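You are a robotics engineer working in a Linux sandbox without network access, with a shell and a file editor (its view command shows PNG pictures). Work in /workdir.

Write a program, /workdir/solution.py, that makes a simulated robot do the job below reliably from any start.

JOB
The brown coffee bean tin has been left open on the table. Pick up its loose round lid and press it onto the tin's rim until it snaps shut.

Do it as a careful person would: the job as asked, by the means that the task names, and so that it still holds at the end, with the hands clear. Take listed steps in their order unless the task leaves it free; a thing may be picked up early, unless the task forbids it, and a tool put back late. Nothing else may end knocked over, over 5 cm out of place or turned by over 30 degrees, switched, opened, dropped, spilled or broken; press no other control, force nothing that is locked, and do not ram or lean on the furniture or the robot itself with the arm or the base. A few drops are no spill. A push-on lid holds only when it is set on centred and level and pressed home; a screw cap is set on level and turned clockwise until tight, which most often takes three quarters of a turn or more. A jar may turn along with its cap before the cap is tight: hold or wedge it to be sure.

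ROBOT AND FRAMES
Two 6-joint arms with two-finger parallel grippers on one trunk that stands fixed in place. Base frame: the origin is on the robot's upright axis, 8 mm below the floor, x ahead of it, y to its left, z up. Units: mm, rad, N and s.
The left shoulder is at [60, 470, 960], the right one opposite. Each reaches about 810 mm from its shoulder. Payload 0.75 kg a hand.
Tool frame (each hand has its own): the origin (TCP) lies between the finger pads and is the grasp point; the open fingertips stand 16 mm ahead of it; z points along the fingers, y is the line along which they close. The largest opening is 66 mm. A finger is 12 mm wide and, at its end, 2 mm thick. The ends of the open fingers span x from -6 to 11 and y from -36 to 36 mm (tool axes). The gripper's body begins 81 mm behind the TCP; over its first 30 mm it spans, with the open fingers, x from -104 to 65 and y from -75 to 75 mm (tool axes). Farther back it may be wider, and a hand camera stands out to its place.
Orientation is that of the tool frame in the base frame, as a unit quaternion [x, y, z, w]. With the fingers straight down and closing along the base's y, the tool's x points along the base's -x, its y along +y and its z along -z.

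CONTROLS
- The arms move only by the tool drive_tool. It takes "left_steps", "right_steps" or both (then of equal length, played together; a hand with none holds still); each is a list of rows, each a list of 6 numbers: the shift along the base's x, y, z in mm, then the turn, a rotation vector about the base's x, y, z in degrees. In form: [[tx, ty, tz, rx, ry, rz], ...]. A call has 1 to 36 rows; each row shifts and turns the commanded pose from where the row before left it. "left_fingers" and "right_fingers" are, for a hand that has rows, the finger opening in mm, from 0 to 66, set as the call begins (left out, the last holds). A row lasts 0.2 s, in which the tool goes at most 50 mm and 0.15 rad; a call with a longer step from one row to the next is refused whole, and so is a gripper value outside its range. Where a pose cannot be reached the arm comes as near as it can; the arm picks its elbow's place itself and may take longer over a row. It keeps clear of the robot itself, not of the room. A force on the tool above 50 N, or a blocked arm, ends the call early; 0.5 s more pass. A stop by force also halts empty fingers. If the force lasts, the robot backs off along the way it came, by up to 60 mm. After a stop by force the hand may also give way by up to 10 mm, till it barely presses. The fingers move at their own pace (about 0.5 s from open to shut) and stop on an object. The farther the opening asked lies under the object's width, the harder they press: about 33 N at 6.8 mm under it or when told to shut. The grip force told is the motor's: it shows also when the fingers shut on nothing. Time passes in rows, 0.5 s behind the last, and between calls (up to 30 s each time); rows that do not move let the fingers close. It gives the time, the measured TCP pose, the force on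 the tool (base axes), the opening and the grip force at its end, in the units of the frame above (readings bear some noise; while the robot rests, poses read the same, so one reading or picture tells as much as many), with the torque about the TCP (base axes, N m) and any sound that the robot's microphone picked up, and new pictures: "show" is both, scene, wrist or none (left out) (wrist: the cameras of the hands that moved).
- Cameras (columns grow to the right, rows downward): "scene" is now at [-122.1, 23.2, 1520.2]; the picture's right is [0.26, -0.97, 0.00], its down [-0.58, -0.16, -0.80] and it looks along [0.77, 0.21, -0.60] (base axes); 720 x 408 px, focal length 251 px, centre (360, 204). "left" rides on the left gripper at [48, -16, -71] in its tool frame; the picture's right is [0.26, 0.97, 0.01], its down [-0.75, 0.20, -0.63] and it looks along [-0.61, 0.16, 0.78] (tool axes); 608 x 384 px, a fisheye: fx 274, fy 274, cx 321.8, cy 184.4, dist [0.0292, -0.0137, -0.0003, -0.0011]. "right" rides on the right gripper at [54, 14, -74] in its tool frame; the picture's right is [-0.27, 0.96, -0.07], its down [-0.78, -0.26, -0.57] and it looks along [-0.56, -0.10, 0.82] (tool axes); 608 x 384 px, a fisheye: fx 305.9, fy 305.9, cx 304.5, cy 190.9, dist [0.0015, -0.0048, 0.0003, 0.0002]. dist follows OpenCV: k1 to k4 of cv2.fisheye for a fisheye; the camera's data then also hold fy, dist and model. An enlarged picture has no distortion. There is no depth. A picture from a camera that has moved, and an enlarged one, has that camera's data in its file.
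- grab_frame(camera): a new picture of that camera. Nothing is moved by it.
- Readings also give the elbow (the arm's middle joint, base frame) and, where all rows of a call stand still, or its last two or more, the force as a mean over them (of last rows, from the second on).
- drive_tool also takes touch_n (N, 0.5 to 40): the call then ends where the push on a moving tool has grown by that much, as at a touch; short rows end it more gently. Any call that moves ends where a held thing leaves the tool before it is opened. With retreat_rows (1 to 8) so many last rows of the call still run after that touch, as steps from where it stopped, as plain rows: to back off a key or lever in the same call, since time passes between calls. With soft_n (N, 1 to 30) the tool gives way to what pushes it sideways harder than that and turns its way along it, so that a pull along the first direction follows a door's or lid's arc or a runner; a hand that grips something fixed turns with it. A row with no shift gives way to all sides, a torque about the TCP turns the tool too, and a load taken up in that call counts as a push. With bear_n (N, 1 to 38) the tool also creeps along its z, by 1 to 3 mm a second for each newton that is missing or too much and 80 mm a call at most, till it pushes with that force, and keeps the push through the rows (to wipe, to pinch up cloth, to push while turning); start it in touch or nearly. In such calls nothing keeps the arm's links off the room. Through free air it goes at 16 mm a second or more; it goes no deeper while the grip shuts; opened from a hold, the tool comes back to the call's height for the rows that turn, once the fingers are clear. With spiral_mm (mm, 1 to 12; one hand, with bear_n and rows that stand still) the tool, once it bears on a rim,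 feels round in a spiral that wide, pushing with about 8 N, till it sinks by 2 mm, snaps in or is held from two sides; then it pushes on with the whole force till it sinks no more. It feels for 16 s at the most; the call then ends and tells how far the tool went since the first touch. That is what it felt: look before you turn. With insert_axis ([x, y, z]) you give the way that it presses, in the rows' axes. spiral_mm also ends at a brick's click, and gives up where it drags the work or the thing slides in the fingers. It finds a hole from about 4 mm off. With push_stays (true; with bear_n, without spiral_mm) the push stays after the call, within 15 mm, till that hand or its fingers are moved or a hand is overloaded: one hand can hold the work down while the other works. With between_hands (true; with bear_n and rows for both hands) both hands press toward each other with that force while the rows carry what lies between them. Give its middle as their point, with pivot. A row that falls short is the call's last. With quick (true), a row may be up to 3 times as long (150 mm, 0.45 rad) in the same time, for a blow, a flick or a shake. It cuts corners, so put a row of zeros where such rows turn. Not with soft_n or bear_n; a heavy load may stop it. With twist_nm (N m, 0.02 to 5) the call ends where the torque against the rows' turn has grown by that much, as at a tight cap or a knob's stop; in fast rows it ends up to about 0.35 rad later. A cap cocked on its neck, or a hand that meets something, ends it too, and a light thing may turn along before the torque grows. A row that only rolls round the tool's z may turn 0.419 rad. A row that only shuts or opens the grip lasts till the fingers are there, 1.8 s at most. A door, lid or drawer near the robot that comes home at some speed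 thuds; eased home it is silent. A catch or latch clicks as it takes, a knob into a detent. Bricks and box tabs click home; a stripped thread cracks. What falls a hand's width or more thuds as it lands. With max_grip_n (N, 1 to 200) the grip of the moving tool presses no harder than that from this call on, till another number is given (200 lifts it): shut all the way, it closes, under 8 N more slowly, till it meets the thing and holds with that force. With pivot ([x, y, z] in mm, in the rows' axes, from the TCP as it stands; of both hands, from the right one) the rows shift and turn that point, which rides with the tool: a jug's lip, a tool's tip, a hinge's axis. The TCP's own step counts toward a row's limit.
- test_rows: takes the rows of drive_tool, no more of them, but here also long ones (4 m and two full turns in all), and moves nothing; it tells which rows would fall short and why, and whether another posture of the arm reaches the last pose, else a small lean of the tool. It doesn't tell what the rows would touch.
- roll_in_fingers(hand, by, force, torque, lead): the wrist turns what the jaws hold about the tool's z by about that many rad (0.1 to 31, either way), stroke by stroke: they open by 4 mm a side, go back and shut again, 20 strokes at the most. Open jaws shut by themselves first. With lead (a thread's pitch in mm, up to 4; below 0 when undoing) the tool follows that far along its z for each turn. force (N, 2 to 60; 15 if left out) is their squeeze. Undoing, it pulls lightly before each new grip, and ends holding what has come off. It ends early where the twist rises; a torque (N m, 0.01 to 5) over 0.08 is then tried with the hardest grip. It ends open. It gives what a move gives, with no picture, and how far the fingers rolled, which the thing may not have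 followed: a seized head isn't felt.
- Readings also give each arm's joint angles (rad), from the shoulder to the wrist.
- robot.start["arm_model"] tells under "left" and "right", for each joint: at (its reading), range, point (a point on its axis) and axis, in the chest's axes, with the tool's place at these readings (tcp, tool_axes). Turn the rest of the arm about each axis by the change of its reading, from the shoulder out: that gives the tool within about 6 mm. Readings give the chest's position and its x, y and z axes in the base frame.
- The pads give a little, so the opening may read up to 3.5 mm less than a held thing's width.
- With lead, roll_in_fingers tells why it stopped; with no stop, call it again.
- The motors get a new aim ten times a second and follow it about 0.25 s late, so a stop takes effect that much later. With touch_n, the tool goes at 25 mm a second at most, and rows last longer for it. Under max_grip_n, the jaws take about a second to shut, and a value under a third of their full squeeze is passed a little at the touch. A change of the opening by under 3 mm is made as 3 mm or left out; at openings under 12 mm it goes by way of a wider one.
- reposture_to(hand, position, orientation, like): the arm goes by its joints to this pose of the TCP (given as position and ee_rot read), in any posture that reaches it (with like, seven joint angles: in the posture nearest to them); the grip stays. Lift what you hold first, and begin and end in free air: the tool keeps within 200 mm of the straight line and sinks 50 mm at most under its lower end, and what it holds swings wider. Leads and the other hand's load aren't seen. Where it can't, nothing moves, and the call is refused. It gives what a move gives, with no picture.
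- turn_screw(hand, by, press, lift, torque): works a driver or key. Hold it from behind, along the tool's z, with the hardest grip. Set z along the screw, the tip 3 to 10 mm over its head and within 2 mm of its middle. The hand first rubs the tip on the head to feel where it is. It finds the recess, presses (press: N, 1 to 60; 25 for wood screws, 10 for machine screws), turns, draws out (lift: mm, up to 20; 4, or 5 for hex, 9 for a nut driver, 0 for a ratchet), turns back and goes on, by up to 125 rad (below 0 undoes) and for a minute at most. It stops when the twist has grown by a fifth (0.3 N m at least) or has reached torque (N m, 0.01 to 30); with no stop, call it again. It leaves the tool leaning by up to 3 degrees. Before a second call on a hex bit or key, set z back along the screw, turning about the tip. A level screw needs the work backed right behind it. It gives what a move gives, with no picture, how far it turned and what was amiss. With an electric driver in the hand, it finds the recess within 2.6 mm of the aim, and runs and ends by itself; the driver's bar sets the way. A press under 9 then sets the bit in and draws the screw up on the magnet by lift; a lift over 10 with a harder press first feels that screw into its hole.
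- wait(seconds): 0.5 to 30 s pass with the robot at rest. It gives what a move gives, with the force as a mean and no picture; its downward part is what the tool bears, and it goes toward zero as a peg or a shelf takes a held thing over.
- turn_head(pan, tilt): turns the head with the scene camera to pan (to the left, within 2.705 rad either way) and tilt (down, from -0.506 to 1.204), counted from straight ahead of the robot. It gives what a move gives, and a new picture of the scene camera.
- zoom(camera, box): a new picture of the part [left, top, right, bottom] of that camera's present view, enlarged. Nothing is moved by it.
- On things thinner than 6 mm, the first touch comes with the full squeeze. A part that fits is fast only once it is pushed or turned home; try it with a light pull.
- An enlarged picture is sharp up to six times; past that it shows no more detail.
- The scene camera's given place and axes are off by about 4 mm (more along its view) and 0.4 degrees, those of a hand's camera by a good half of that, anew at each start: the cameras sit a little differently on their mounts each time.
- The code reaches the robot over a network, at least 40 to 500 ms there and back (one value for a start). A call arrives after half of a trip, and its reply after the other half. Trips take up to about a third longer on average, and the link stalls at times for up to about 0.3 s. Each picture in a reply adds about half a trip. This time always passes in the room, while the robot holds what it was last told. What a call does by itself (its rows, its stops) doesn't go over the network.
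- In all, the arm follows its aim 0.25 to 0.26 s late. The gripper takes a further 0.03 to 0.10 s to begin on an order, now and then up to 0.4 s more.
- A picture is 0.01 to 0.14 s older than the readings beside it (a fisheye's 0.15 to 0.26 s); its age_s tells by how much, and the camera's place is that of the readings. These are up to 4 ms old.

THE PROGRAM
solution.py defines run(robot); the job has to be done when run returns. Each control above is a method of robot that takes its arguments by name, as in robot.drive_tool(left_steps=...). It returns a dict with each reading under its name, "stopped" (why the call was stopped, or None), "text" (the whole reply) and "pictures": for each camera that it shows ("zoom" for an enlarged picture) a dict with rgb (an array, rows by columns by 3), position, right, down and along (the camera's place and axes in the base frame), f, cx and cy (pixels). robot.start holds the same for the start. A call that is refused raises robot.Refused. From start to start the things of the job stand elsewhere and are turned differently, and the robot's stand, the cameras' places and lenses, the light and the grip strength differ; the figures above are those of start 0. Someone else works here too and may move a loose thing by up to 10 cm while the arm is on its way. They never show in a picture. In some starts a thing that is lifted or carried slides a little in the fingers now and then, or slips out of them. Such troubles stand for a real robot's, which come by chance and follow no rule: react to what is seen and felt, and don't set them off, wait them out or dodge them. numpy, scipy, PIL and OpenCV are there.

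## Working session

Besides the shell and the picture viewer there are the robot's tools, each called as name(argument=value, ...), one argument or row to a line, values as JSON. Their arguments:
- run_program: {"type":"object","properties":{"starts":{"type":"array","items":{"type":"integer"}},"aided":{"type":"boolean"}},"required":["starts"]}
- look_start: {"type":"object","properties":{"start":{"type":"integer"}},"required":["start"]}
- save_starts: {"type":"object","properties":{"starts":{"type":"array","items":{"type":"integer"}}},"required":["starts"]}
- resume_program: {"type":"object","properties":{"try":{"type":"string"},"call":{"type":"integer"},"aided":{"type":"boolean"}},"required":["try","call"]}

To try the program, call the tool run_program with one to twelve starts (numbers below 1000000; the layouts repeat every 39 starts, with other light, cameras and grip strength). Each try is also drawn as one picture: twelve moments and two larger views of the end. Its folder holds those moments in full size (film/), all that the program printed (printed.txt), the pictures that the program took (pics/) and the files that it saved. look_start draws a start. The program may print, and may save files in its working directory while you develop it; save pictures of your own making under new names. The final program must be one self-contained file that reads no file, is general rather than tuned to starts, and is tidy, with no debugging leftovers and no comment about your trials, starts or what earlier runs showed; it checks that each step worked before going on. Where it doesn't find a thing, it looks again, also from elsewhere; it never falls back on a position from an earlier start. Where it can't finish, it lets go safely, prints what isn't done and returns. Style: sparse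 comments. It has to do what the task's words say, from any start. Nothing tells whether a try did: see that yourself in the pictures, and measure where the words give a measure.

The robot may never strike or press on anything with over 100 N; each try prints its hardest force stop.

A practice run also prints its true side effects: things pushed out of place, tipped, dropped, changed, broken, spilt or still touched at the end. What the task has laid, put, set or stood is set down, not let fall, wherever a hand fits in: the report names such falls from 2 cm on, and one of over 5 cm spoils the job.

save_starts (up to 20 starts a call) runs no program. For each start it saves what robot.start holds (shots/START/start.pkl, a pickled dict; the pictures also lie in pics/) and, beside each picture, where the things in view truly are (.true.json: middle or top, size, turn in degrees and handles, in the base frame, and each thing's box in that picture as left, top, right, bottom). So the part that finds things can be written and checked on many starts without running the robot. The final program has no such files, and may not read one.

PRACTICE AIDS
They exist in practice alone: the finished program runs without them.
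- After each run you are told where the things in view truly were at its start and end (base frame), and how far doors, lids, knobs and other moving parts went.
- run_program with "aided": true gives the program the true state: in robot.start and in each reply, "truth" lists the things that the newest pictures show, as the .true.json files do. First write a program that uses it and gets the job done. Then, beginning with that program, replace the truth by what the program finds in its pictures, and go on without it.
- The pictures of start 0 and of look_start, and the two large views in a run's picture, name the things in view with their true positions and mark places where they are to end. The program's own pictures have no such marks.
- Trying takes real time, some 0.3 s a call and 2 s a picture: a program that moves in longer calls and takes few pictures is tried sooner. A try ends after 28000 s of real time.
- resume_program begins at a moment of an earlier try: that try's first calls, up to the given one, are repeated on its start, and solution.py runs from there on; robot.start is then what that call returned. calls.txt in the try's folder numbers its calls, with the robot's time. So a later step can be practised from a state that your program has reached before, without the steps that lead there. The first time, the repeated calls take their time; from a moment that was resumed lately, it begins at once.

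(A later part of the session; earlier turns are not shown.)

View /workdir/pics/v.png

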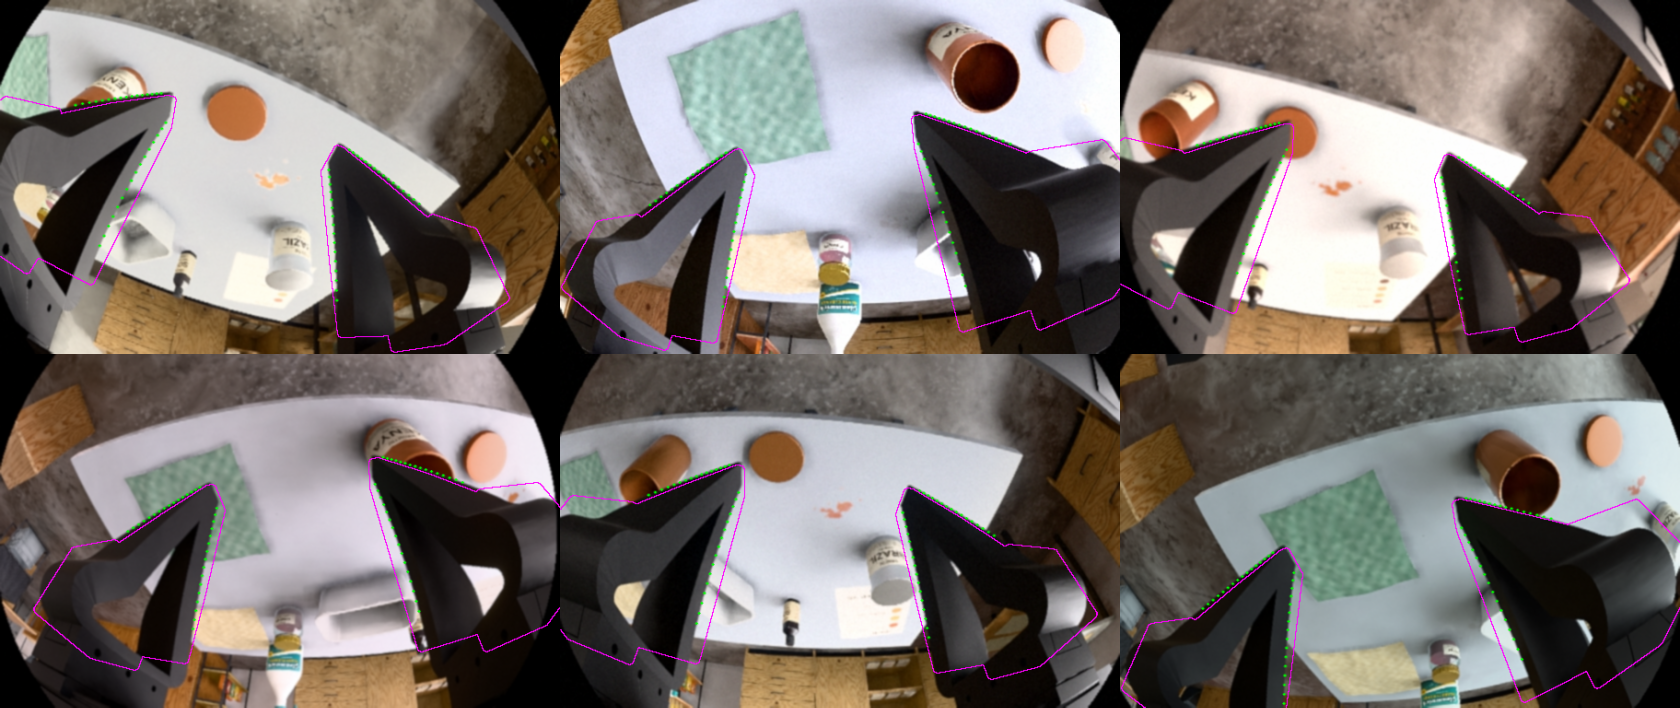

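```bash
cd /workdir && ls && ls src runs && cat src/a_head.py && cat src/b_vision.py
```

```text
lay.py
ld.py
lib.py
mont.py
ortho.py
pics
runs
shots
solution.py
src
start0
t1.py
t2.py
runs:
005_start4
006_start0
007_start0
008_start0
009_start0
010_start0
010_start1
010_start2
011_start0
011_start21
011_start9
012_start1
012_start12
012_start13
012_start15
012_start21
012_start22
012_start24
012_start25
012_start27
012_start29
012_start36
012_start37
013_start1
013_start36

src:
a_head.py
b_vision.py
base.py
dbg.py
exp.py
"""Shut the open brown tin with its push-on lid.

The lid is wider than the jaws, so it is slid part way over the table's edge, taken by its
faces, laid on the rim and pressed home with the shut fingers.
"""
import copy
from functools import cached_property

import cv2
import numpy as np
from scipy.spatial.transform import Rotation

UP = np.array([0.0, 0.0, 1.0])
DEG = np.pi / 180
CIRCLE = np.array([[np.cos(a), np.sin(a), 0.0] for a in np.arange(0, 360, 5) * DEG])
TIP = 16.0
LID_RADIUS, LID_HEIGHT, LID_PLATE = 45.5, 12.0, 3.0
TIN_RADIUS, TIN_HEIGHT = 42.0, 116.0


class Setback(Exception):
    """A step did not work out."""


def unit(v):
    v = np.asarray(v, float)
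    return v / (np.linalg.norm(v, axis=-1, keepdims=True) + 1e-12)


def norm(v):
    return np.linalg.norm(v, axis=-1)


def flat(v):
    return np.asarray(v, float) * [1, 1, 0]


def rot(vector):
    return Rotation.from_rotvec(vector).as_matrix()


def rotvec(matrix):
    return Rotation.from_matrix(matrix).as_rotvec()


def heading(angle):
    return np.array([np.cos(angle), np.sin(angle), 0.0])


def bearing(v):
    return np.arctan2(v[1], v[0])


def turn_between(a, b):
    return unit(np.cross(a, b)) * np.arccos(np.clip(a @ b, -1, 1))


def attitude(azimuth, dip, side):
    """Tool axes with the fingers dipped and closing in the upright plane; side +1 has y up."""
    z = heading(azimuth) * np.cos(dip) - UP * np.sin(dip)
    x = side * heading(azimuth + np.pi / 2)
    return np.column_stack([x, np.cross(z, x), z])


class View:
    """A picture with its camera."""

    def __init__(self, data):
        self.rgb = cv2.GaussianBlur(np.asarray(data["rgb"], np.float32), (0, 0), 0.7)
        self.p = np.array(data["position"], float)
        self.R = Rotation.from_matrix(np.column_stack([data["right"], data["down"], data["along"]])).as_matrix()
        self.f = np.array([data["f"], data.get("fy", data["f"])], float)
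        self.c = np.array([data["cx"], data["cy"]], float) - 0.5
        self.dist = np.array(data["dist"], float) if data.get("model") == "fisheye" else None
        self.size = np.array(self.rgb.shape[1::-1])
        self.blind = np.zeros(self.rgb.shape[:2], bool)

    def _bend(self, theta):
        return theta * (1 + sum(k * theta ** (2 * i + 2) for i, k in enumerate(self.dist)))

    def project(self, points):
        q = (np.asarray(points, float) - self.p) @ self.R
        if self.dist is None:
            return self.c + self.f * q[..., :2] / np.maximum(q[..., 2:], 1.0)
        r = norm(q[..., :2])[..., None] + 1e-9
        return self.c + self.f * self._bend(np.arctan2(r, q[..., 2:])) * q[..., :2] / r

    def rays(self, pixels):
        q = (np.asarray(pixels, float) - self.c) / self.f
        r = norm(q)[..., None] + 1e-9
        theta = np.arctan(r)
        for _ in range(0 if self.dist is None else 8):
            theta = theta + r - self._bend(theta)
        return np.concatenate([q / r * np.sin(theta), np.cos(theta)], -1) @ self.R.T

    def on_level(self, pixels, z):
        d = self.rays(pixels)
        return self.p + d * (z - self.p[2]) / np.minimum(d[..., 2:], -0.05)

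    def cover(self, points, grow=0):
        """Mask of the convex shape that the points span in the picture."""
        mask = np.zeros(self.blind.shape, np.uint8)
        hull = cv2.convexHull(np.clip(self.project(points), -5000, 5000).round().astype(np.int32))
        cv2.fillConvexPoly(mask, hull, 1)
        if grow:
            cv2.polylines(mask, [hull], True, int(grow > 0), 2 * abs(grow))
        return mask > 0

    def shows(self, pixels, hidden):
        inside = ((pixels > 3) & (pixels < self.size - 4)).all(-1)
        return inside & ~pick(hidden, pixels)

    @cached_property
    def white(self):
        pixels = self.rgb[::4, ::4].reshape(-1, 3)
        least = pixels.min(1)
        return np.median(pixels[least >= np.percentile(least, 80)], axis=0)

    @cached_property
    def light(self):
        return (self.rgb / self.white).mean(2)

    @cached_property
    def dark(self):
        return 1 - self.light

    @cached_property
    def brown(self):
        r, g, b = np.log(self.rgb / self.white + 0.04).transpose(2, 0, 1)
        return np.clip(np.minimum(1.9 * (r - g), 1.3 * (r - b)), 0, 1.2)


def pick(image, pixels):
    u = np.clip(np.rint(pixels[..., 0]).astype(int), 0, image.shape[1] - 1)
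    v = np.clip(np.rint(pixels[..., 1]).astype(int), 0, image.shape[0] - 1)
    return image[v, u]


def sample(image, pixels):
    grid = pixels.astype(np.float32)
    return cv2.remap(image, grid[..., 0], grid[..., 1], cv2.INTER_LINEAR, borderMode=cv2.BORDER_REPLICATE)


class Body:
    """A rigid shape whose outline can be fitted to a picture. The map named by cue falls across it."""

    cue = "brown"
    support = 0.0
    seen = 0.0

    def __init__(self, p, R):
        self.p, self.R = np.array(p, float), R

    def moved(self, shift, turn=(0, 0, 0), pivot=None):
        pivot = self.p if pivot is None else pivot
        other = copy.copy(self)
        other.p, other.R = pivot + rot(turn) @ (self.p - pivot) + shift, rot(turn) @ self.R
        return other

    def place(self, local):
        return self.p + np.asarray(local, float) @ self.R.T

    def trace(self, view):
        """Outline points, their pixels and the outward normals in the picture."""
        points, tangents, inner = self.outline((view.p - self.p) @ self.R)
        pixels = view.project(self.place(points))
        normals = unit(view.project(self.place(points + 0.1 * tangents)) - pixels)[:, ::-1] * [1, -1]
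        normals *= np.sign((normals * (pixels - view.project(self.place(inner)))).sum(1, keepdims=True))
        return self.place(points), pixels, normals


class Drum(Body):
    """A cylinder that hangs down from the middle of its top."""

    def __init__(self, p, radius, height, R=np.eye(3)):
        super().__init__(p, R)
        self.radius, self.height = radius, height

    @property
    def axis(self):
        return self.R[:, 2]

    def ring(self, share=1.0, depth=0.0):
        return self.place(CIRCLE * self.radius * share - UP * depth)

    def hull(self):
        return np.vstack([self.ring(1, depth) for depth in np.linspace(0, self.height, 4)])

    def outline(self, eye):
        facing = CIRCLE @ eye > self.radius
        top, foot = CIRCLE[facing != (eye[2] > 0)], CIRCLE[facing != (eye[2] < -self.height)]
        points = [top * self.radius, foot * self.radius - UP * self.height]
        tangents = [np.cross(UP, top), np.cross(UP, foot)]
        depths = np.linspace(2, self.height - 2, max(4, int(self.height / 4)))[:, None]
        for side in (1, -1):
            flank = heading(bearing(eye) + side * np.arccos(min(1.0, self.radius / norm(eye[:2]))))
            if facing.any():
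                points.append(flank * self.radius - UP * depths)
                tangents.append(UP + 0 * depths)
        return np.vstack(points), np.vstack(tangents), -UP * self.height / 2


class Edge(Body):
    """The table's upper edge: x points into the table, y runs along it."""

    cue = "light"

    @property
    def inward(self):
        return self.R[:, 0]

    @property
    def along(self):
        return self.R[:, 1]

    def depth(self, points):
        return (points - self.p) @ self.inward

    def outline(self, eye):
        points = np.outer(np.linspace(-260, 260, 105), [0, 1, 0])
        return points, 0 * points + [0, 1, 0], points + [5, 0, 0]


class Fingers(Body):
    """The ends of both fingers, as the hand's own camera sees them."""

    cue = "dark"
    LINES = np.array([[[6.0, 3.0, 13], [11.0, 22.0, -20]], [[-5.5, 0, 13], [-9.0, 0, -35]]])

    def __init__(self, p, R, opening):
        super().__init__(p, R)
        self.opening = opening

    def both(self, local):
        local = np.asarray(local, float) + [0, self.opening / 2, 0]
        return local, local * [1, -1, 1]

    def outline(self, eye):
        points = np.vstack([np.linspace(a, b, 16) for a, b in self.LINES])
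        tangents = np.repeat(unit(self.LINES[:, 1] - self.LINES[:, 0]), 16, axis=0)
        inner = 0 * points + self.LINES.mean((0, 1))
        return np.vstack(self.both(points)), np.vstack([tangents, tangents * [1, -1, 1]]), np.vstack(self.both(inner))

    def cover(self, view, grow):
        wedge = [[x, y, z] for z, wide, thick in ((16, 6, 2), (-5, 9, 14), (-25, 12, 26), (-50, 13, 36))
                 for x in (-wide, wide) for y in (0, thick)]
        knuckle = [[x, y, z] for x in (-14, 16) for y in (20, 46) for z in (-26, -55)]
        return np.any([view.cover(self.place(part), grow) for shape in (wedge, knuckle)
                       for part in self.both(shape)], axis=0)


def pixel_rates(view, body, points, sigma):
    """How the points' pixels move with the body's six motions, each in units of its sigma."""
    moves = np.concatenate([np.eye(3)[:, None] + 0 * points, np.cross(np.eye(3)[:, None], points - body.p)])
    return (view.project(points + 1e-3 * sigma[:, None, None] * moves) - view.project(points)) / 1e-3


def search(view, body, sigma, hidden):
    """Coarse to fine: move the outline to where the cue falls off all around it."""
    rng = np.random.default_rng(0)
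    cue, seen = getattr(view, body.cue), (~hidden).astype(np.float32)
    state, spread = np.zeros(6), np.eye(6)
    pose = body
    for blur in (6, 4, 3, 2, 1.5):
        soft = cv2.GaussianBlur(cue * seen, (0, 0), blur) / (cv2.GaussianBlur(seen, (0, 0), blur) + 1e-3)
        fall = -np.dstack(np.gradient(soft)[::-1]) * seen[..., None] * blur
        fall[[0, -1]] = fall[:, [0, -1]] = 0
        points, pixels, normals = pose.trace(view)
        rates, base = pixel_rates(view, pose, points, sigma), state
        for count in (4000 if blur == 6 else 800, 800):
            trials = rng.multivariate_normal(state, spread, count)
            at = pixels + np.tensordot(trials - base, rates, 1)
            score = np.tanh(8 * (pick(fall, at) * normals).sum(2)).mean(1) - 0.004 * (trials ** 2).sum(1)
            best = trials[np.argsort(-score)[:30]]
            state, spread = best.mean(0), 1.3 * np.cov(best.T) + 0.1 * spread
        pose = body.moved(*np.split(state * sigma, 2))
    return state


def find_edges(view, cue, pixels, normals, reach):
    """For each outline pixel, the offset along its normal to the likeliest edge, and that edge's weight."""
    steps = np.arange(-reach - 3, reach + 3.1, 0.5)
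    at = pixels[:, None] + steps[:, None] * normals[:, None]
    beside = normals[:, None, ::-1] * [1, -1]
    rgb = sum(sample(view.rgb, at + k * beside) for k in (-1, 0, 1)) / 3
    level = sum(sample(cue, at + k * beside) for k in (-1, 0, 1)) / 3
    contrast = norm(rgb[:, 8:-4] - rgb[:, 4:-8]) / view.white.mean()
    fall = np.clip((level[:, 1:-11] - level[:, 11:-1]) / 0.25, 0, 1)
    rows = np.arange(len(pixels))
    peaks = (contrast[:, 1:-1] >= contrast[:, :-2]) & (contrast[:, 1:-1] >= contrast[:, 2:])
    score = peaks * (np.minimum(contrast / 0.12, 1) * fall)[:, 1:-1]
    k = np.argmax(score * (1 + 0.3 * contrast[:, 1:-1] - 0.3 * np.abs(steps[7:-7]) / reach), axis=1)
    a, b, c = (contrast[rows, k + i] for i in range(3))
    return steps[k + 7] + np.clip(0.25 * (c - a) / (2 * b - a - c + 1e-6), -0.25, 0.25), score[rows, k]


def fit(view, body, shift, tilt=0.0, yaw=0.0, hidden=None):
    """The body's pose in the picture, given how far (one sigma) it may be from where it is thought to be.

    The result tells the share of its outline that is in sight (seen), and of that on a true edge (support).
    """
    hidden = view.blind if hidden is None else view.blind | hidden
    sigma = np.r_[shift * np.ones(3), tilt, tilt, yaw] + 1e-6
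    state = search(view, body, sigma, hidden)
    for reach in (5, 4, 3, 2, 2):
        pose = body.moved(*np.split(state * sigma, 2))
        points, pixels, normals = pose.trace(view)
        shown = view.shows(pixels, hidden)
        offsets, weights = find_edges(view, getattr(view, body.cue), pixels, normals, reach)
        rates = (pixel_rates(view, pose, points, sigma) * normals).sum(2).T
        step = np.zeros(6)
        for _ in range(5):
            w = shown * weights / (1 + ((offsets - rates @ step) / (0.3 * reach)) ** 2)
            step = np.linalg.solve(rates.T * w @ rates + np.eye(6), rates.T * w @ offsets - state)
        state = state + step
    pose = body.moved(*np.split(state * sigma, 2))
    hits = shown & (weights > 0.3) & (np.abs(offsets - rates @ step) < 1.2)
    pose.seen, pose.support = shown.mean(), hits.sum() / max(shown.sum(), 12)
    return pose


def brown_spots(view, z, hidden):
    """Places at height z of the larger brown patches, with their rough radii."""
    mask = cv2.morphologyEx(((view.brown > 0.3) & ~hidden).astype(np.uint8), cv2.MORPH_OPEN, np.ones((3, 3)))
    depth = cv2.distanceTransform(np.pad(mask, 1), cv2.DIST_L2, 5)[1:-1, 1:-1]
    count, labels = cv2.connectedComponents(mask)
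    spots = []
    for label in range(1, count):
        v, u = np.unravel_index(np.argmax(depth * (labels == label)), depth.shape)
        place = view.on_level([u, v], z)
        radius = depth[v, u] * norm(place - view.p) / view.f[0]
        around = pick(view.light, view.project(place + 90 * CIRCLE))
        if 7 < radius < 70 and norm(place[:2]) < 1100 and np.mean(around > 0.55) > 0.25:
            spots.append((radius, place))
    return [place for _, place in sorted(spots, key=lambda spot: -spot[0])[:6]]


def face_colour(view, drum, hidden):
    """The brown share of the drum's top, and how unevenly bright it is."""
    pixels = view.project(np.vstack([drum.ring(share) for share in (0.2, 0.4, 0.6, 0.8)]))
    pixels = pixels[view.shows(pixels, hidden)]
    if len(pixels) < 20:
        return 0.0, 0.0
    low, high = np.percentile(pick(view.rgb, pixels)[:, 0], [10, 95])
    return np.mean(pick(view.brown, pixels) > 0.2), 1 - low / high


def find_tin(view, rim_z, scale=1.0, slack=0.0):
    found = []
    for place in brown_spots(view, rim_z, view.blind):
        tin = Drum(place, TIN_RADIUS * scale, TIN_HEIGHT * scale)
        tin = fit(view, fit(view, tin, [30, 20, 20], slack), 20, slack)
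        if tin.support > 0.45 and tin.seen > 0.5 and face_colour(view, tin, view.blind)[0] > 0.75:
            found.append(tin)
    return max(found, key=lambda tin: tin.support, default=None)


def find_lid(view, tin, slack=0.0):
    scale = tin.radius / TIN_RADIUS
    hidden = view.blind | view.cover(tin.hull(), 3)
    found = []
    for place in brown_spots(view, tin.p[2] - tin.height + LID_HEIGHT, hidden):
        lid = Drum(place, LID_RADIUS * scale, LID_HEIGHT * scale)
        lid = fit(view, lid, [20, 20, 2 + 200 * slack], slack, hidden=hidden)
        if lid.support > 0.65 and lid.seen > 0.3 and face_colour(view, lid, hidden)[0] > 0.85:
            found.append(lid)
    return max(found, key=lambda lid: lid.support * lid.seen, default=None)


def find_edge(view, near, table_z, hidden):
    """The table's edge that faces the robot and is nearest to a place on the table."""
    soft = cv2.GaussianBlur(view.light, (0, 0), 1.2)
    fall = -np.dstack(np.gradient(soft)[::-1]) * ~hidden[..., None]
    fall[[0, -1]] = fall[:, [0, -1]] = 0
    near = np.array([near[0], near[1], table_z])
    gaps, run = np.arange(-10, 330, 2.0), np.linspace(-260, 260, 53)
    best = (0, None)
    for angle in np.arange(-70, 70, 0.7) * DEG:
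        inward = heading(angle)
        points = near - gaps[:, None, None] * inward + run[:, None] * heading(angle + np.pi / 2)
        pixels = view.project(points)
        normals = unit(pixels[:, -1] - pixels[:, 0])[:, None, ::-1] * [1, -1]
        bright = pick(soft, pixels - 5 * normals) > 0.5
        score = (np.tanh(25 * (pick(fall, pixels) * normals).sum(2)) * (0.6 + 0.4 * bright)).mean(1)
        if score.max() > best[0]:
            best = (score.max(), angle, score)
    if best[0] < 0.25:
        return None
    top, angle, score = best
    # The top's side shows as a second line just beyond its upper edge.
    k = int(np.argmax(score))
    peaks = [i for i in range(max(1, k - 18), k) if score[i] > 0.35 * top and score[i] >= score[i - 1:i + 2].max()]
    edge = Edge(near - gaps[min(peaks + [k])] * heading(angle), rot(angle * UP))
    return fit(view, edge, [1, 1, 0], yaw=0.005, hidden=hidden)
```

```bash
cd /workdir && cat src/base.py src/dbg.py src/exp.py ld.py lib.py lay.py mont.py
```

```text
import numpy as np
import cv2
from scipy.optimize import least_squares
from scipy.spatial.transform import Rotation as Rot

UP = np.array([0.0, 0.0, 1.0])
TIP = 16.0


def unit(v):
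    v = np.asarray(v, float)
    return v / np.linalg.norm(v, axis=-1, keepdims=True)


def rot(vector):
    return Rot.from_rotvec(vector).as_matrix()


def rotvec(matrix):
    return Rot.from_matrix(matrix).as_rotvec()


def heading(angle):
    return np.array([np.cos(angle), np.sin(angle), 0.0])


def attitude(azimuth, pitch, side):
    """Tool axes with the fingers dipped by pitch, closing in the upright plane; side +1 has y up."""
    z = heading(azimuth) * np.cos(pitch) - UP * np.sin(pitch)
    x = side * heading(azimuth + np.pi / 2)
    return np.column_stack([x, np.cross(z, x), z])


class Arm:
    def __init__(self, rig, name):
        self.rig, self.name = rig, name
        self.sign = 1 if name == "right" else -1
        model = rig.robot.start["arm_model"][name]
        points = np.array(model["point"]) + rig.robot.start["chest position"]
        self.shoulder = points[1]
        self.upper = np.linalg.norm(points[3] - points[1])
        self.fore = np.linalg.norm(points[5] - points[3])
        self.hand = np.linalg.norm(np.array(model["tcp"]) - model["point"][5])
        out = heading(self.sign * model["at"][0])
        self.crank = np.arctan2((points[3] - points[1]) @ out, points[3][2] - points[1][2]) - model["at"][1]
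        self.range = np.array(model["range"])
        self.aim, self.aim_R = self.p, self.R

    def read(self, what):
        return np.array(self.rig.last[f"{self.name}_{what}"], float)

    @property
    def p(self):
        return self.read("position")

    @property
    def R(self):
        return Rot.from_quat(self.read("ee_rot")).as_matrix()

    def postures(self, p, R):
        """Joint angles that reach a pose, with some room to their limits."""
        w = p - self.hand * R[:, 2] - self.shoulder
        d = np.linalg.norm(w)
        if not 150 < d < self.upper + self.fore - 8:
            return []
        az = np.arctan2(w[1], w[0])
        rise = np.arcsin(w[2] / d)
        upper = rise + np.arccos((self.upper ** 2 + d * d - self.fore ** 2) / (2 * self.upper * d))
        fore = rise - np.arccos((self.fore ** 2 + d * d - self.upper ** 2) / (2 * self.fore * d))
        q1 = np.pi / 2 - upper - self.crank
        q3 = np.pi / 2 - fore - q1
        F = rot(az * UP) @ rot([0, -fore, 0])
        M = F.T @ np.column_stack([R[:, 2], R[:, 1], -R[:, 0]])
        found = []
        for s in (1, -1):
            q4 = np.arctan2(s * M[1, 0], -s * M[2, 0])
            q5 = s * np.arccos(np.clip(M[0, 0], -1, 1))
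            q6 = np.arctan2(s * M[0, 1], s * M[0, 2])
            q = np.array([self.sign * az, q1, 0, q3, self.sign * q4, q5, self.sign * q6])
            room = np.minimum(q - self.range[:, 0], self.range[:, 1] - q)
            if np.delete(room, 2).min() > 0.08:
                found.append(q)
        return found

    def pose(self, q):
        s = self.sign
        out = heading(s * q[0])
        elbow = self.shoulder + self.upper * (out * np.sin(q[1] + self.crank) + UP * np.cos(q[1] + self.crank))
        F = rot(s * q[0] * UP) @ rot([0, q[1] + q[3] - np.pi / 2, 0])
        wrist = elbow + self.fore * F[:, 0]
        M = F @ rot([s * q[4], 0, 0]) @ rot([0, q[5], 0]) @ rot([s * q[6], 0, 0])
        return wrist + self.hand * M[:, 0], np.column_stack([-M[:, 2], M[:, 1], M[:, 0]])

    def drive(self, rows, fingers=None, **options):
        options[f"{self.name}_steps"] = [[float(v) for v in row] for row in rows]
        if fingers is not None:
            options[f"{self.name}_fingers"] = float(fingers)
        reply = self.rig.call("drive_tool", **options)
        for row in rows:
            self.aim, self.aim_R = self.aim + row[:3], rot(np.radians(row[3:])) @ self.aim_R
        return reply

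    def shift(self, move, turn=(0, 0, 0), step=25.0, rest=1, **options):
        n = int(np.ceil(max(np.linalg.norm(move) / step, np.linalg.norm(turn) / 0.08, 1)))
        n = min(n, 36 - rest)
        row = np.r_[move, np.degrees(turn)] / n
        return self.drive([row] * n + [np.zeros(6)] * rest, **options)

    def go(self, p, R=None, within=None, **options):
        R = self.aim_R if R is None else R
        reply = self.shift(p - self.aim, rotvec(R @ self.aim_R.T), **options)
        for _ in range(3 if within else 0):
            if reply["stopped"] or np.linalg.norm(p - self.p) < within:
                break
            reply = self.shift(0.9 * (p - self.p), 0.7 * rotvec(R @ self.R.T), step=10)
        return reply

    def swing(self, p, R, like):
        self.aim, self.aim_R = np.array(p, float), R
        return self.rig.call("reposture_to", hand=self.name, position=[float(v) for v in p],
                             orientation=[float(v) for v in Rot.from_matrix(R).as_quat()],
                             like=[float(v) for v in like])


class View:
    """A picture with its camera."""

    def __init__(self, data):
        self.rgb = np.asarray(data["rgb"])
        self.p = np.array(data["position"], float)
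        self.R = Rot.from_matrix(np.column_stack([data["right"], data["down"], data["along"]])).as_matrix()
        self.f = float(data["f"])
        self.c = np.array([data["cx"], data["cy"]], float) - 0.5
        self.dist = np.array(data["dist"], float) if data.get("model") == "fisheye" else None

    def _bend(self, theta):
        return theta * (1 + sum(k * theta ** (2 * i + 2) for i, k in enumerate(self.dist)))

    def project(self, points):
        q = (np.asarray(points, float) - self.p) @ self.R
        if self.dist is None:
            return self.c + self.f * q[..., :2] / np.maximum(q[..., 2:], 1e-3)
        r = np.linalg.norm(q[..., :2], axis=-1, keepdims=True) + 1e-9
        return self.c + self.f * self._bend(np.arctan2(r, q[..., 2:])) * q[..., :2] / r

    def rays(self, pixels):
        q = (np.asarray(pixels, float) - self.c) / self.f
        r = np.linalg.norm(q, axis=-1, keepdims=True) + 1e-9
        theta = np.arctan(r)
        if self.dist is not None:
            theta = r
            for _ in range(6):
                theta = theta + r - self._bend(theta)
        return np.concatenate([q / r * np.sin(theta), np.cos(theta)], -1) @ self.R.T

    def on_level(self, pixels, z):
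        d = self.rays(pixels)
        return self.p + d * (z - self.p[2]) / d[..., 2:]


class Rig:
    def __init__(self, robot):
        self.robot = robot
        self.last = dict(robot.start)
        self.left, self.right = Arm(self, "left"), Arm(self, "right")

    def call(self, name, **arguments):
        reply = getattr(self.robot, name)(**arguments)
        self.last.update(reply)
        return reply

np.set_printoptions(precision=1,suppress=True,linewidth=200)
def tr(r):
    o={}
    for x in r.get('truth',[]):
        if x['name'].startswith('kenya'): o['tin']=x
        if x['name'].startswith('brazil'): o['other']=x
    ls=[x for x in r.get('truth',[]) if x['name']=='lid' and max(x['size'])>80]
    if ls and 'tin' in o:
        lo=[x for x in ls if x['centre'][2]<790]
        o['lid']=lo[0] if lo else min(ls,key=lambda x:np.linalg.norm(np.subtract(x['centre'],o['tin']['centre'])))
    return o
def sh(a,tag=''):
    R=a.R;r=a.rig.last
    extra=[l for l in r['text'].split('\n') if not l.startswith(('left_','right_','chest','head','time','left j','right j')) and 'of its own' not in l]
    t=tr(r)
    print(tag,'t',r['time_s'],'p',a.p,'lag',a.aim-a.p,'az %.1f pitch %.1f roll %.1f'%(np.degrees(np.arctan2(R[1,2],R[0,2])),-np.degrees(np.arcsin(R[2,2])),np.degrees(np.arcsin(R[2,0]))),'F',a.read('force'),'w',a.read('grip_width'),a.read('grip_force'),extra or '',[(k,t[k]['centre'],t[k]['tilt']) for k in('lid','tin') if k in t])
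def zm(rig,P,w=35):
    cam=View(rig.call('grab_frame',camera='scene')['pictures']['scene']) if not hasattr(rig,'cam') else rig.cam
    rig.cam=cam
    u,v=cam.project(P)
    return rig.call('zoom',camera='scene',box=[u-w,v-w,u+w,v+w])
def run(robot):
    rig=Rig(robot);L,R=rig.left,rig.right
    rows={}
    for A in(L,R):
        d=np.array([310,-A.sign*480,1090])-A.p
        rows[A.name+'_steps']=[[0,0,float(d[2])/5,0,0,0]]*5+[[float(d[0])/16,float(d[1])/16,0,0,0,0]]*16
    r=rig.call('drive_tool',**rows);print(r['stopped'],r['text'])
import json,cv2,numpy as np,sys
sys.path.insert(0,'/workdir/src')
np.set_printoptions(precision=2,suppress=True,linewidth=200)
def data(f):
    d=json.load(open(f[:-4]+'.json'));d['rgb']=np.ascontiguousarray(cv2.imread(f)[...,::-1]);return d
import pickle
class Fake:
    def __init__(s,n=0): s.start=pickle.load(open(f'/workdir/shots/{n}/start.pkl','rb'))
from ld import *
from lay import truth
from mont import mont
import glob,time
for f in sorted(glob.glob('/workdir/src/[a-z]_*.py')): exec(compile(open(f).read(),f,'exec'))
def draw(v,bodies,im=None):
    im=np.ascontiguousarray(v.rgb[...,::-1].astype('u1')) if im is None else im
    im[cv2.morphologyEx(v.blind.astype('u1'),cv2.MORPH_GRADIENT,np.ones((2,2)))>0]=(255,0,255)
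    for b,c in zip(bodies,[(0,255,0),(255,255,0),(0,0,255),(255,0,0)]*3):
        if b is not None:
            for u in b.trace(v)[1]: cv2.circle(im,tuple(int(x) for x in np.clip(u*16,-1e5,1e5)),14,c,-1,cv2.LINE_AA,4)
    return im
import pickle,json,numpy as np
def truth(s):
    out={}
    for c in('scene','left','right'):
        t=json.load(open(f'shots/{s}/pics/000_{c}.true.json'))
        for x in t['things']:
            n=x['name']
            if n=='lid':
                if x['size'][0]<80: n='jarlid'
                elif x['centre'][2]>790: n='brazil bean tin'
            out[n]=x
    return out
if __name__=='__main__':
  for s in range(39):
    o=truth(s)
    T=np.array(o['kenya bean tin']['centre']);L=np.array(o['lid']['centre'])
    B=np.array(o['brazil bean tin']['centre']) if 'brazil bean tin' in o else None
    d=T-L
    print(s,'tin',T,'lid',L,o['lid']['size'],o['lid']['tilt'],'d %.0f ang %.0f'%(np.hypot(*d[:2]),np.degrees(np.arctan2(d[1],d[0]))), 'brazil',None if B is None else (B[:2],round(np.hypot(*(B-L)[:2]))), 'reachL(tin) %.0f R(lid) %.0f L(lid) %.0f R(tin) %.0f'%(np.hypot(T[0]-60,T[1]-470),np.hypot(L[0]-60,L[1]+470),np.hypot(L[0]-60,L[1]-470),np.hypot(T[0]-60,T[1]+470)))
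import sys,cv2,numpy as np,os
def mont(files,out,cols=2,w=720,h=408):
    ims=[]
    for f in files:
        im=cv2.imread(f) if isinstance(f,str) else f
        s=min(w/im.shape[1],h/im.shape[0]);im=cv2.resize(im,None,fx=s,fy=s,interpolation=cv2.INTER_AREA)[:h,:w]
        c=np.zeros((h,w,3),'u1');c[:im.shape[0],:im.shape[1]]=im
        if isinstance(f,str): cv2.putText(c,'/'.join(f.split('/')[-3::2])[:-4],(3,14),0,.45,(0,255,255),1)
        ims.append(c)
    while len(ims)%cols: ims.append(np.zeros((h,w,3),'u1'))
    cv2.imwrite(out,np.vstack([np.hstack(ims[i:i+cols]) for i in range(0,len(ims),cols)]))
if __name__=='__main__':
    w=int(sys.argv[2]);mont(sys.argv[3:],'/workdir/pics/v.png',int(sys.argv[1]),w,int(w*.6))
```

```bash
cd /workdir && cat runs/007_start0/calls.txt | cut -c1-220 | tail -60; echo; cat runs/008_start0/calls.txt | cut -c1-200 | tail -55; ls runs/008_start0 runs/008_start0/pics | head -60
```

```text
1 2.8 s drive_tool
2 4.1 s turn_head
3 7.5 s drive_tool
4 9.9 s drive_tool
5 11.0 s drive_tool
6 12.1 s drive_tool
7 13.1 s drive_tool
8 14.2 s drive_tool
9 15.2 s drive_tool
10 16.3 s drive_tool
11 17.3 s drive_tool
12 18.4 s drive_tool
13 19.5 s drive_tool
14 21.3 s drive_tool
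15 23.2 s drive_tool
16 25.0 s drive_tool
17 26.1 s drive_tool
18 26.2 s zoom
19 27.4 s drive_tool
20 27.5 s zoom
21 28.6 s drive_tool
22 28.8 s zoom
23 29.9 s drive_tool
24 30.0 s zoom
25 31.1 s drive_tool
26 31.3 s zoom
27 32.4 s drive_tool
28 32.6 s zoom
29 34.7 s drive_tool
30 38.5 s drive_tool
31 38.7 s zoom
32 41.9 s reposture_to
33 44.2 s drive_tool
34 45.9 s drive_tool
35 46.9 s drive_tool
36 48.0 s drive_tool
37 49.0 s drive_tool
38 49.1 s zoom
39 49.4 s grab_frame
40 51.3 s drive_tool
41 52.4 s drive_tool
42 53.4 s drive_tool
43 54.5 s drive_tool
44 54.6 s zoom
45 55.1 s grab_frame
46 56.6 s drive_tool
47 56.7 s zoom
48 56.9 s grab_frame
49 58.9 s drive_tool
50 59.0 s zoom
51 59.2 s grab_frame
52 61.6 s drive_tool
53 61.7 s zoom
54 61.9 s grab_frame

50 59.0 s zoom
51 59.2 s grab_frame
52 61.6 s drive_tool
53 61.7 s zoom
54 61.9 s grab_frame
55 64.5 s drive_tool
56 71.9 s drive_tool
57 72.1 s grab_frame
58 72.3 s zoom
59 72.5 s grab_frame
60 80.0 s drive_tool
61 80.2 s zoom
62 80.4 s zoom
63 85.1 s drive_tool
64 85.3 s zoom
65 85.5 s zoom
66 87.8 s drive_tool
67 88.0 s zoom
68 88.2 s zoom
69 90.7 s drive_tool
70 90.9 s zoom
71 91.1 s zoom
72 92.6 s drive_tool
73 92.8 s zoom
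74 93.0 s zoom
75 94.3 s drive_tool
76 94.5 s zoom
77 94.7 s zoom
78 95.8 s drive_tool
79 96.0 s zoom
80 96.2 s zoom
81 97.6 s drive_tool
82 97.7 s zoom
83 97.9 s grab_frame
84 99.1 s drive_tool
85 99.2 s zoom
86 100.3 s drive_tool
87 100.5 s zoom
88 101.6 s drive_tool
89 101.8 s zoom
90 102.9 s drive_tool
91 103.1 s zoom
92 103.3 s grab_frame
93 105.0 s drive_tool
94 105.2 s zoom
95 105.4 s grab_frame
96 107.2 s drive_tool
97 107.3 s zoom
98 109.0 s drive_tool
99 109.2 s zoom
100 110.9 s drive_tool
101 111.0 s zoom
102 112.8 s drive_tool
103 112.9 s zoom
104 113.1 s grab_frame
runs/008_start0:
calls.txt
film
film.png
pics
printed.txt
solution.py

runs/008_start0/pics:
065_right.json
065_right.png
069_scene.json
069_scene.png
070_zoom.json
070_zoom.png
071_right.json
071_right.png
074_zoom.json
074_zoom.png
075_zoom.json
075_zoom.png
078_zoom.json
078_zoom.png
079_zoom.json
079_zoom.png
081_zoom.json
081_zoom.png
082_zoom.json
082_zoom.png
085_zoom.json
085_zoom.png
086_zoom.json
086_zoom.png
088_zoom.json
088_zoom.png
089_zoom.json
089_zoom.png
091_zoom.json
091_zoom.png
092_zoom.json
092_zoom.png
095_zoom.json
095_zoom.png
096_zoom.json
096_zoom.png
098_zoom.json
098_zoom.png
099_right.json
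099_right.png
101_zoom.json
101_zoom.png
103_zoom.json
103_zoom.png
106_zoom.json
106_zoom.png
108_zoom.json
108_zoom.png
109_right.json
109_right.png
111_zoom.json
```

```bash
cd /workdir && cut -c1-330 runs/008_start0/printed.txt | tail -40
```

```text
 t 64.5 p [425.7  56.2 960.6] lag [ 0.   2.  38.2] az 39.6 pitch 16.9 roll -0.7 F [-1.6 -1.3 -9.8] w 10.5 33.5  [('lid', [475.0, 83.0, 948.0], 13), ('tin', [528.0, -124.0, 786.0], 0)]
 t 71.9 p [424.9  56.6 964.4] lag [ 0.8  1.6 34.4] az 40.6 pitch 23.3 roll -28.2 F [ 0.1 -2.5 -5.3] w 10.5 32.9  [('lid', [446.0, 112.0, 945.0], 142), ('tin', [528.0, -124.0, 786.0], 0)]
 t 80.0 p [425.8  57.9 979.4] lag [-0.1  0.3 19.4] az 40.0 pitch 15.4 roll -0.0 F [ 5.5  5.1 -1.1] w 10.5 32.5  [('lid', [475.0, 85.0, 968.0], 12), ('tin', [528.0, -124.0, 786.0], 0)]
80 t 85.1 p [ 480.3 -148.5  933.8] lag [ 1.1 -1.  21. ] az 40.0 pitch 16.2 roll 0.7 F [12.1 10.6 -8.5] w 10.5 32.7  [('lid', [531.0, -122.0, 918.0], 14), ('tin', [528.0, -124.0, 786.0], 0)]
50 t 87.8 p [ 479.8 -148.5  928.2] lag [ 1.3 -1.8  2.6] az 40.2 pitch 14.2 roll 0.7 F [2.6 1.3 6.7] w 10.5 33.4  [('lid', [531.0, -122.0, 914.0], 13), ('tin', [528.0, -124.0, 786.0], 0)]
40 t 90.7 p [ 480.6 -149.4  899. ] lag [ 0.3 -1.6  1.8] az 40.2 pitch 14.2 roll 0.8 F [4.1 2.6 7.3] w 10.5 33.0  [('lid', [531.0, -123.0, 885.0], 12), ('tin', [528.0, -124.0, 786.0], 0)]
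30 t 92.6 p [ 479.8 -150.3  886.2] lag [ 0.8 -0.4  3.6] az 40.1 pitch 14.4 roll 0.7 F [0.4 0.6 6.8] w 10.5 33.2  [('lid', [530.0, -124.0, 872.0], 13), ('tin', [528.0, -124.0, 786.0], 0)]
22 t 94.3 p [ 479.3 -151.1  878.1] lag [2.  1.6 5.7] az 40.1 pitch 14.8 roll 0.7 F [-4.5 -4.1  7.9] w 10.5 33.5  [('lid', [529.0, -124.0, 862.0], 15), ('tin', [528.0, -124.0, 786.0], 0)]
16 t 95.8 p [ 480.  -150.   876.5] lag [3.  1.8 5.3] az 40.0 pitch 14.6 roll 0.7 F [-9.9 -7.7  9.8] w 10.5 32.8  [('lid', [530.0, -123.0, 861.0], 15), ('tin', [529.0, -123.0, 786.0], 1)]
12 t 97.6 p [ 479.9 -150.   870.6] lag [3.8 2.1 7.2] az 40.1 pitch 15.0 roll 0.8 F [-9.2 -7.5  8.5] w 10.5 33.3  [('lid', [530.0, -122.0, 855.0], 13), ('tin', [528.0, -124.0, 786.0], 0)]
 t 99.1 p [ 479.7 -150.   867.4] lag [4.  2.1 7.4] az 40.0 pitch 15.1 roll 0.8 F [-9.5 -7.5  8.1] w 10.5 32.8  [('lid', [530.0, -122.0, 852.0], 14), ('tin', [528.0, -124.0, 786.0], 0)]
 t 100.3 p [ 480.7 -149.2  865. ] lag [3.  1.3 6.8] az 40.1 pitch 14.9 roll 0.8 F [-8.2 -4.8  7.9] w 10.5 32.9  [('lid', [531.0, -121.0, 850.0], 13), ('tin', [528.0, -124.0, 786.0], 0)]
 t 101.6 p [ 480.5 -149.3  862.2] lag [3.2 1.4 6.6] az 40.1 pitch 14.9 roll 0.8 F [-8.9 -6.5  9.3] w 10.5 33.0  [('lid', [531.0, -121.0, 848.0], 12), ('tin', [528.0, -124.0, 786.0], 0)]
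 t 102.9 p [ 480.7 -148.8  861.5] lag [3.  0.9 4.3] az 40.1 pitch 14.5 roll 0.8 F [-9.8 -6.4  9.7] w 10.5 32.8  [('lid', [531.0, -120.0, 848.0], 11), ('tin', [528.0, -124.0, 786.0], 0)]
 t 105.0 p [ 480.6 -149.   860.3] lag [3.1 1.1 5.5] az 40.1 pitch 14.6 roll 0.8 F [-6.  -2.   8.5] w 18.4 0.1  [('lid', [531.0, -121.0, 846.0], 9), ('tin', [528.0, -124.0, 786.0], 0)]
 t 107.2 p [ 476.7 -151.5  858.7] lag [-0.2  0.2  7.1] az 40.1 pitch 14.3 roll 0.7 F [6.6 3.1 2. ] w 18.4 0.1  [('lid', [531.0, -121.0, 846.0], 9), ('tin', [528.0, -124.0, 786.0], 0)]
 t 109.0 p [ 469.3 -155.7  852.9] lag [-0.1  1.  12.9] az 40.0 pitch 15.1 roll 0.8 F [ 8.6  5.4 -2.9] w 18.4 0.0  [('lid', [531.0, -121.0, 846.0], 9), ('tin', [528.0, -124.0, 786.0], 0)]
 t 110.9 p [ 461.4 -158.9  848.3] lag [ 0.6  0.8 17.5] az 40.1 pitch 15.6 roll 0.8 F [10.2  6.5 -8.7] w 18.4 0.0  [('lid', [531.0, -121.0, 846.0], 9), ('tin', [528.0, -124.0, 786.0], 0)]
 t 112.8 p [ 452.9 -162.6  845.4] lag [ 1.8  1.2 20.4] az 40.1 pitch 15.9 roll 0.8 F [ 10.9   6.4 -12.3] w 18.4 0.1  [('lid', [531.0, -121.0, 846.0], 9), ('tin', [528.0, -124.0, 786.0], 0)]
```

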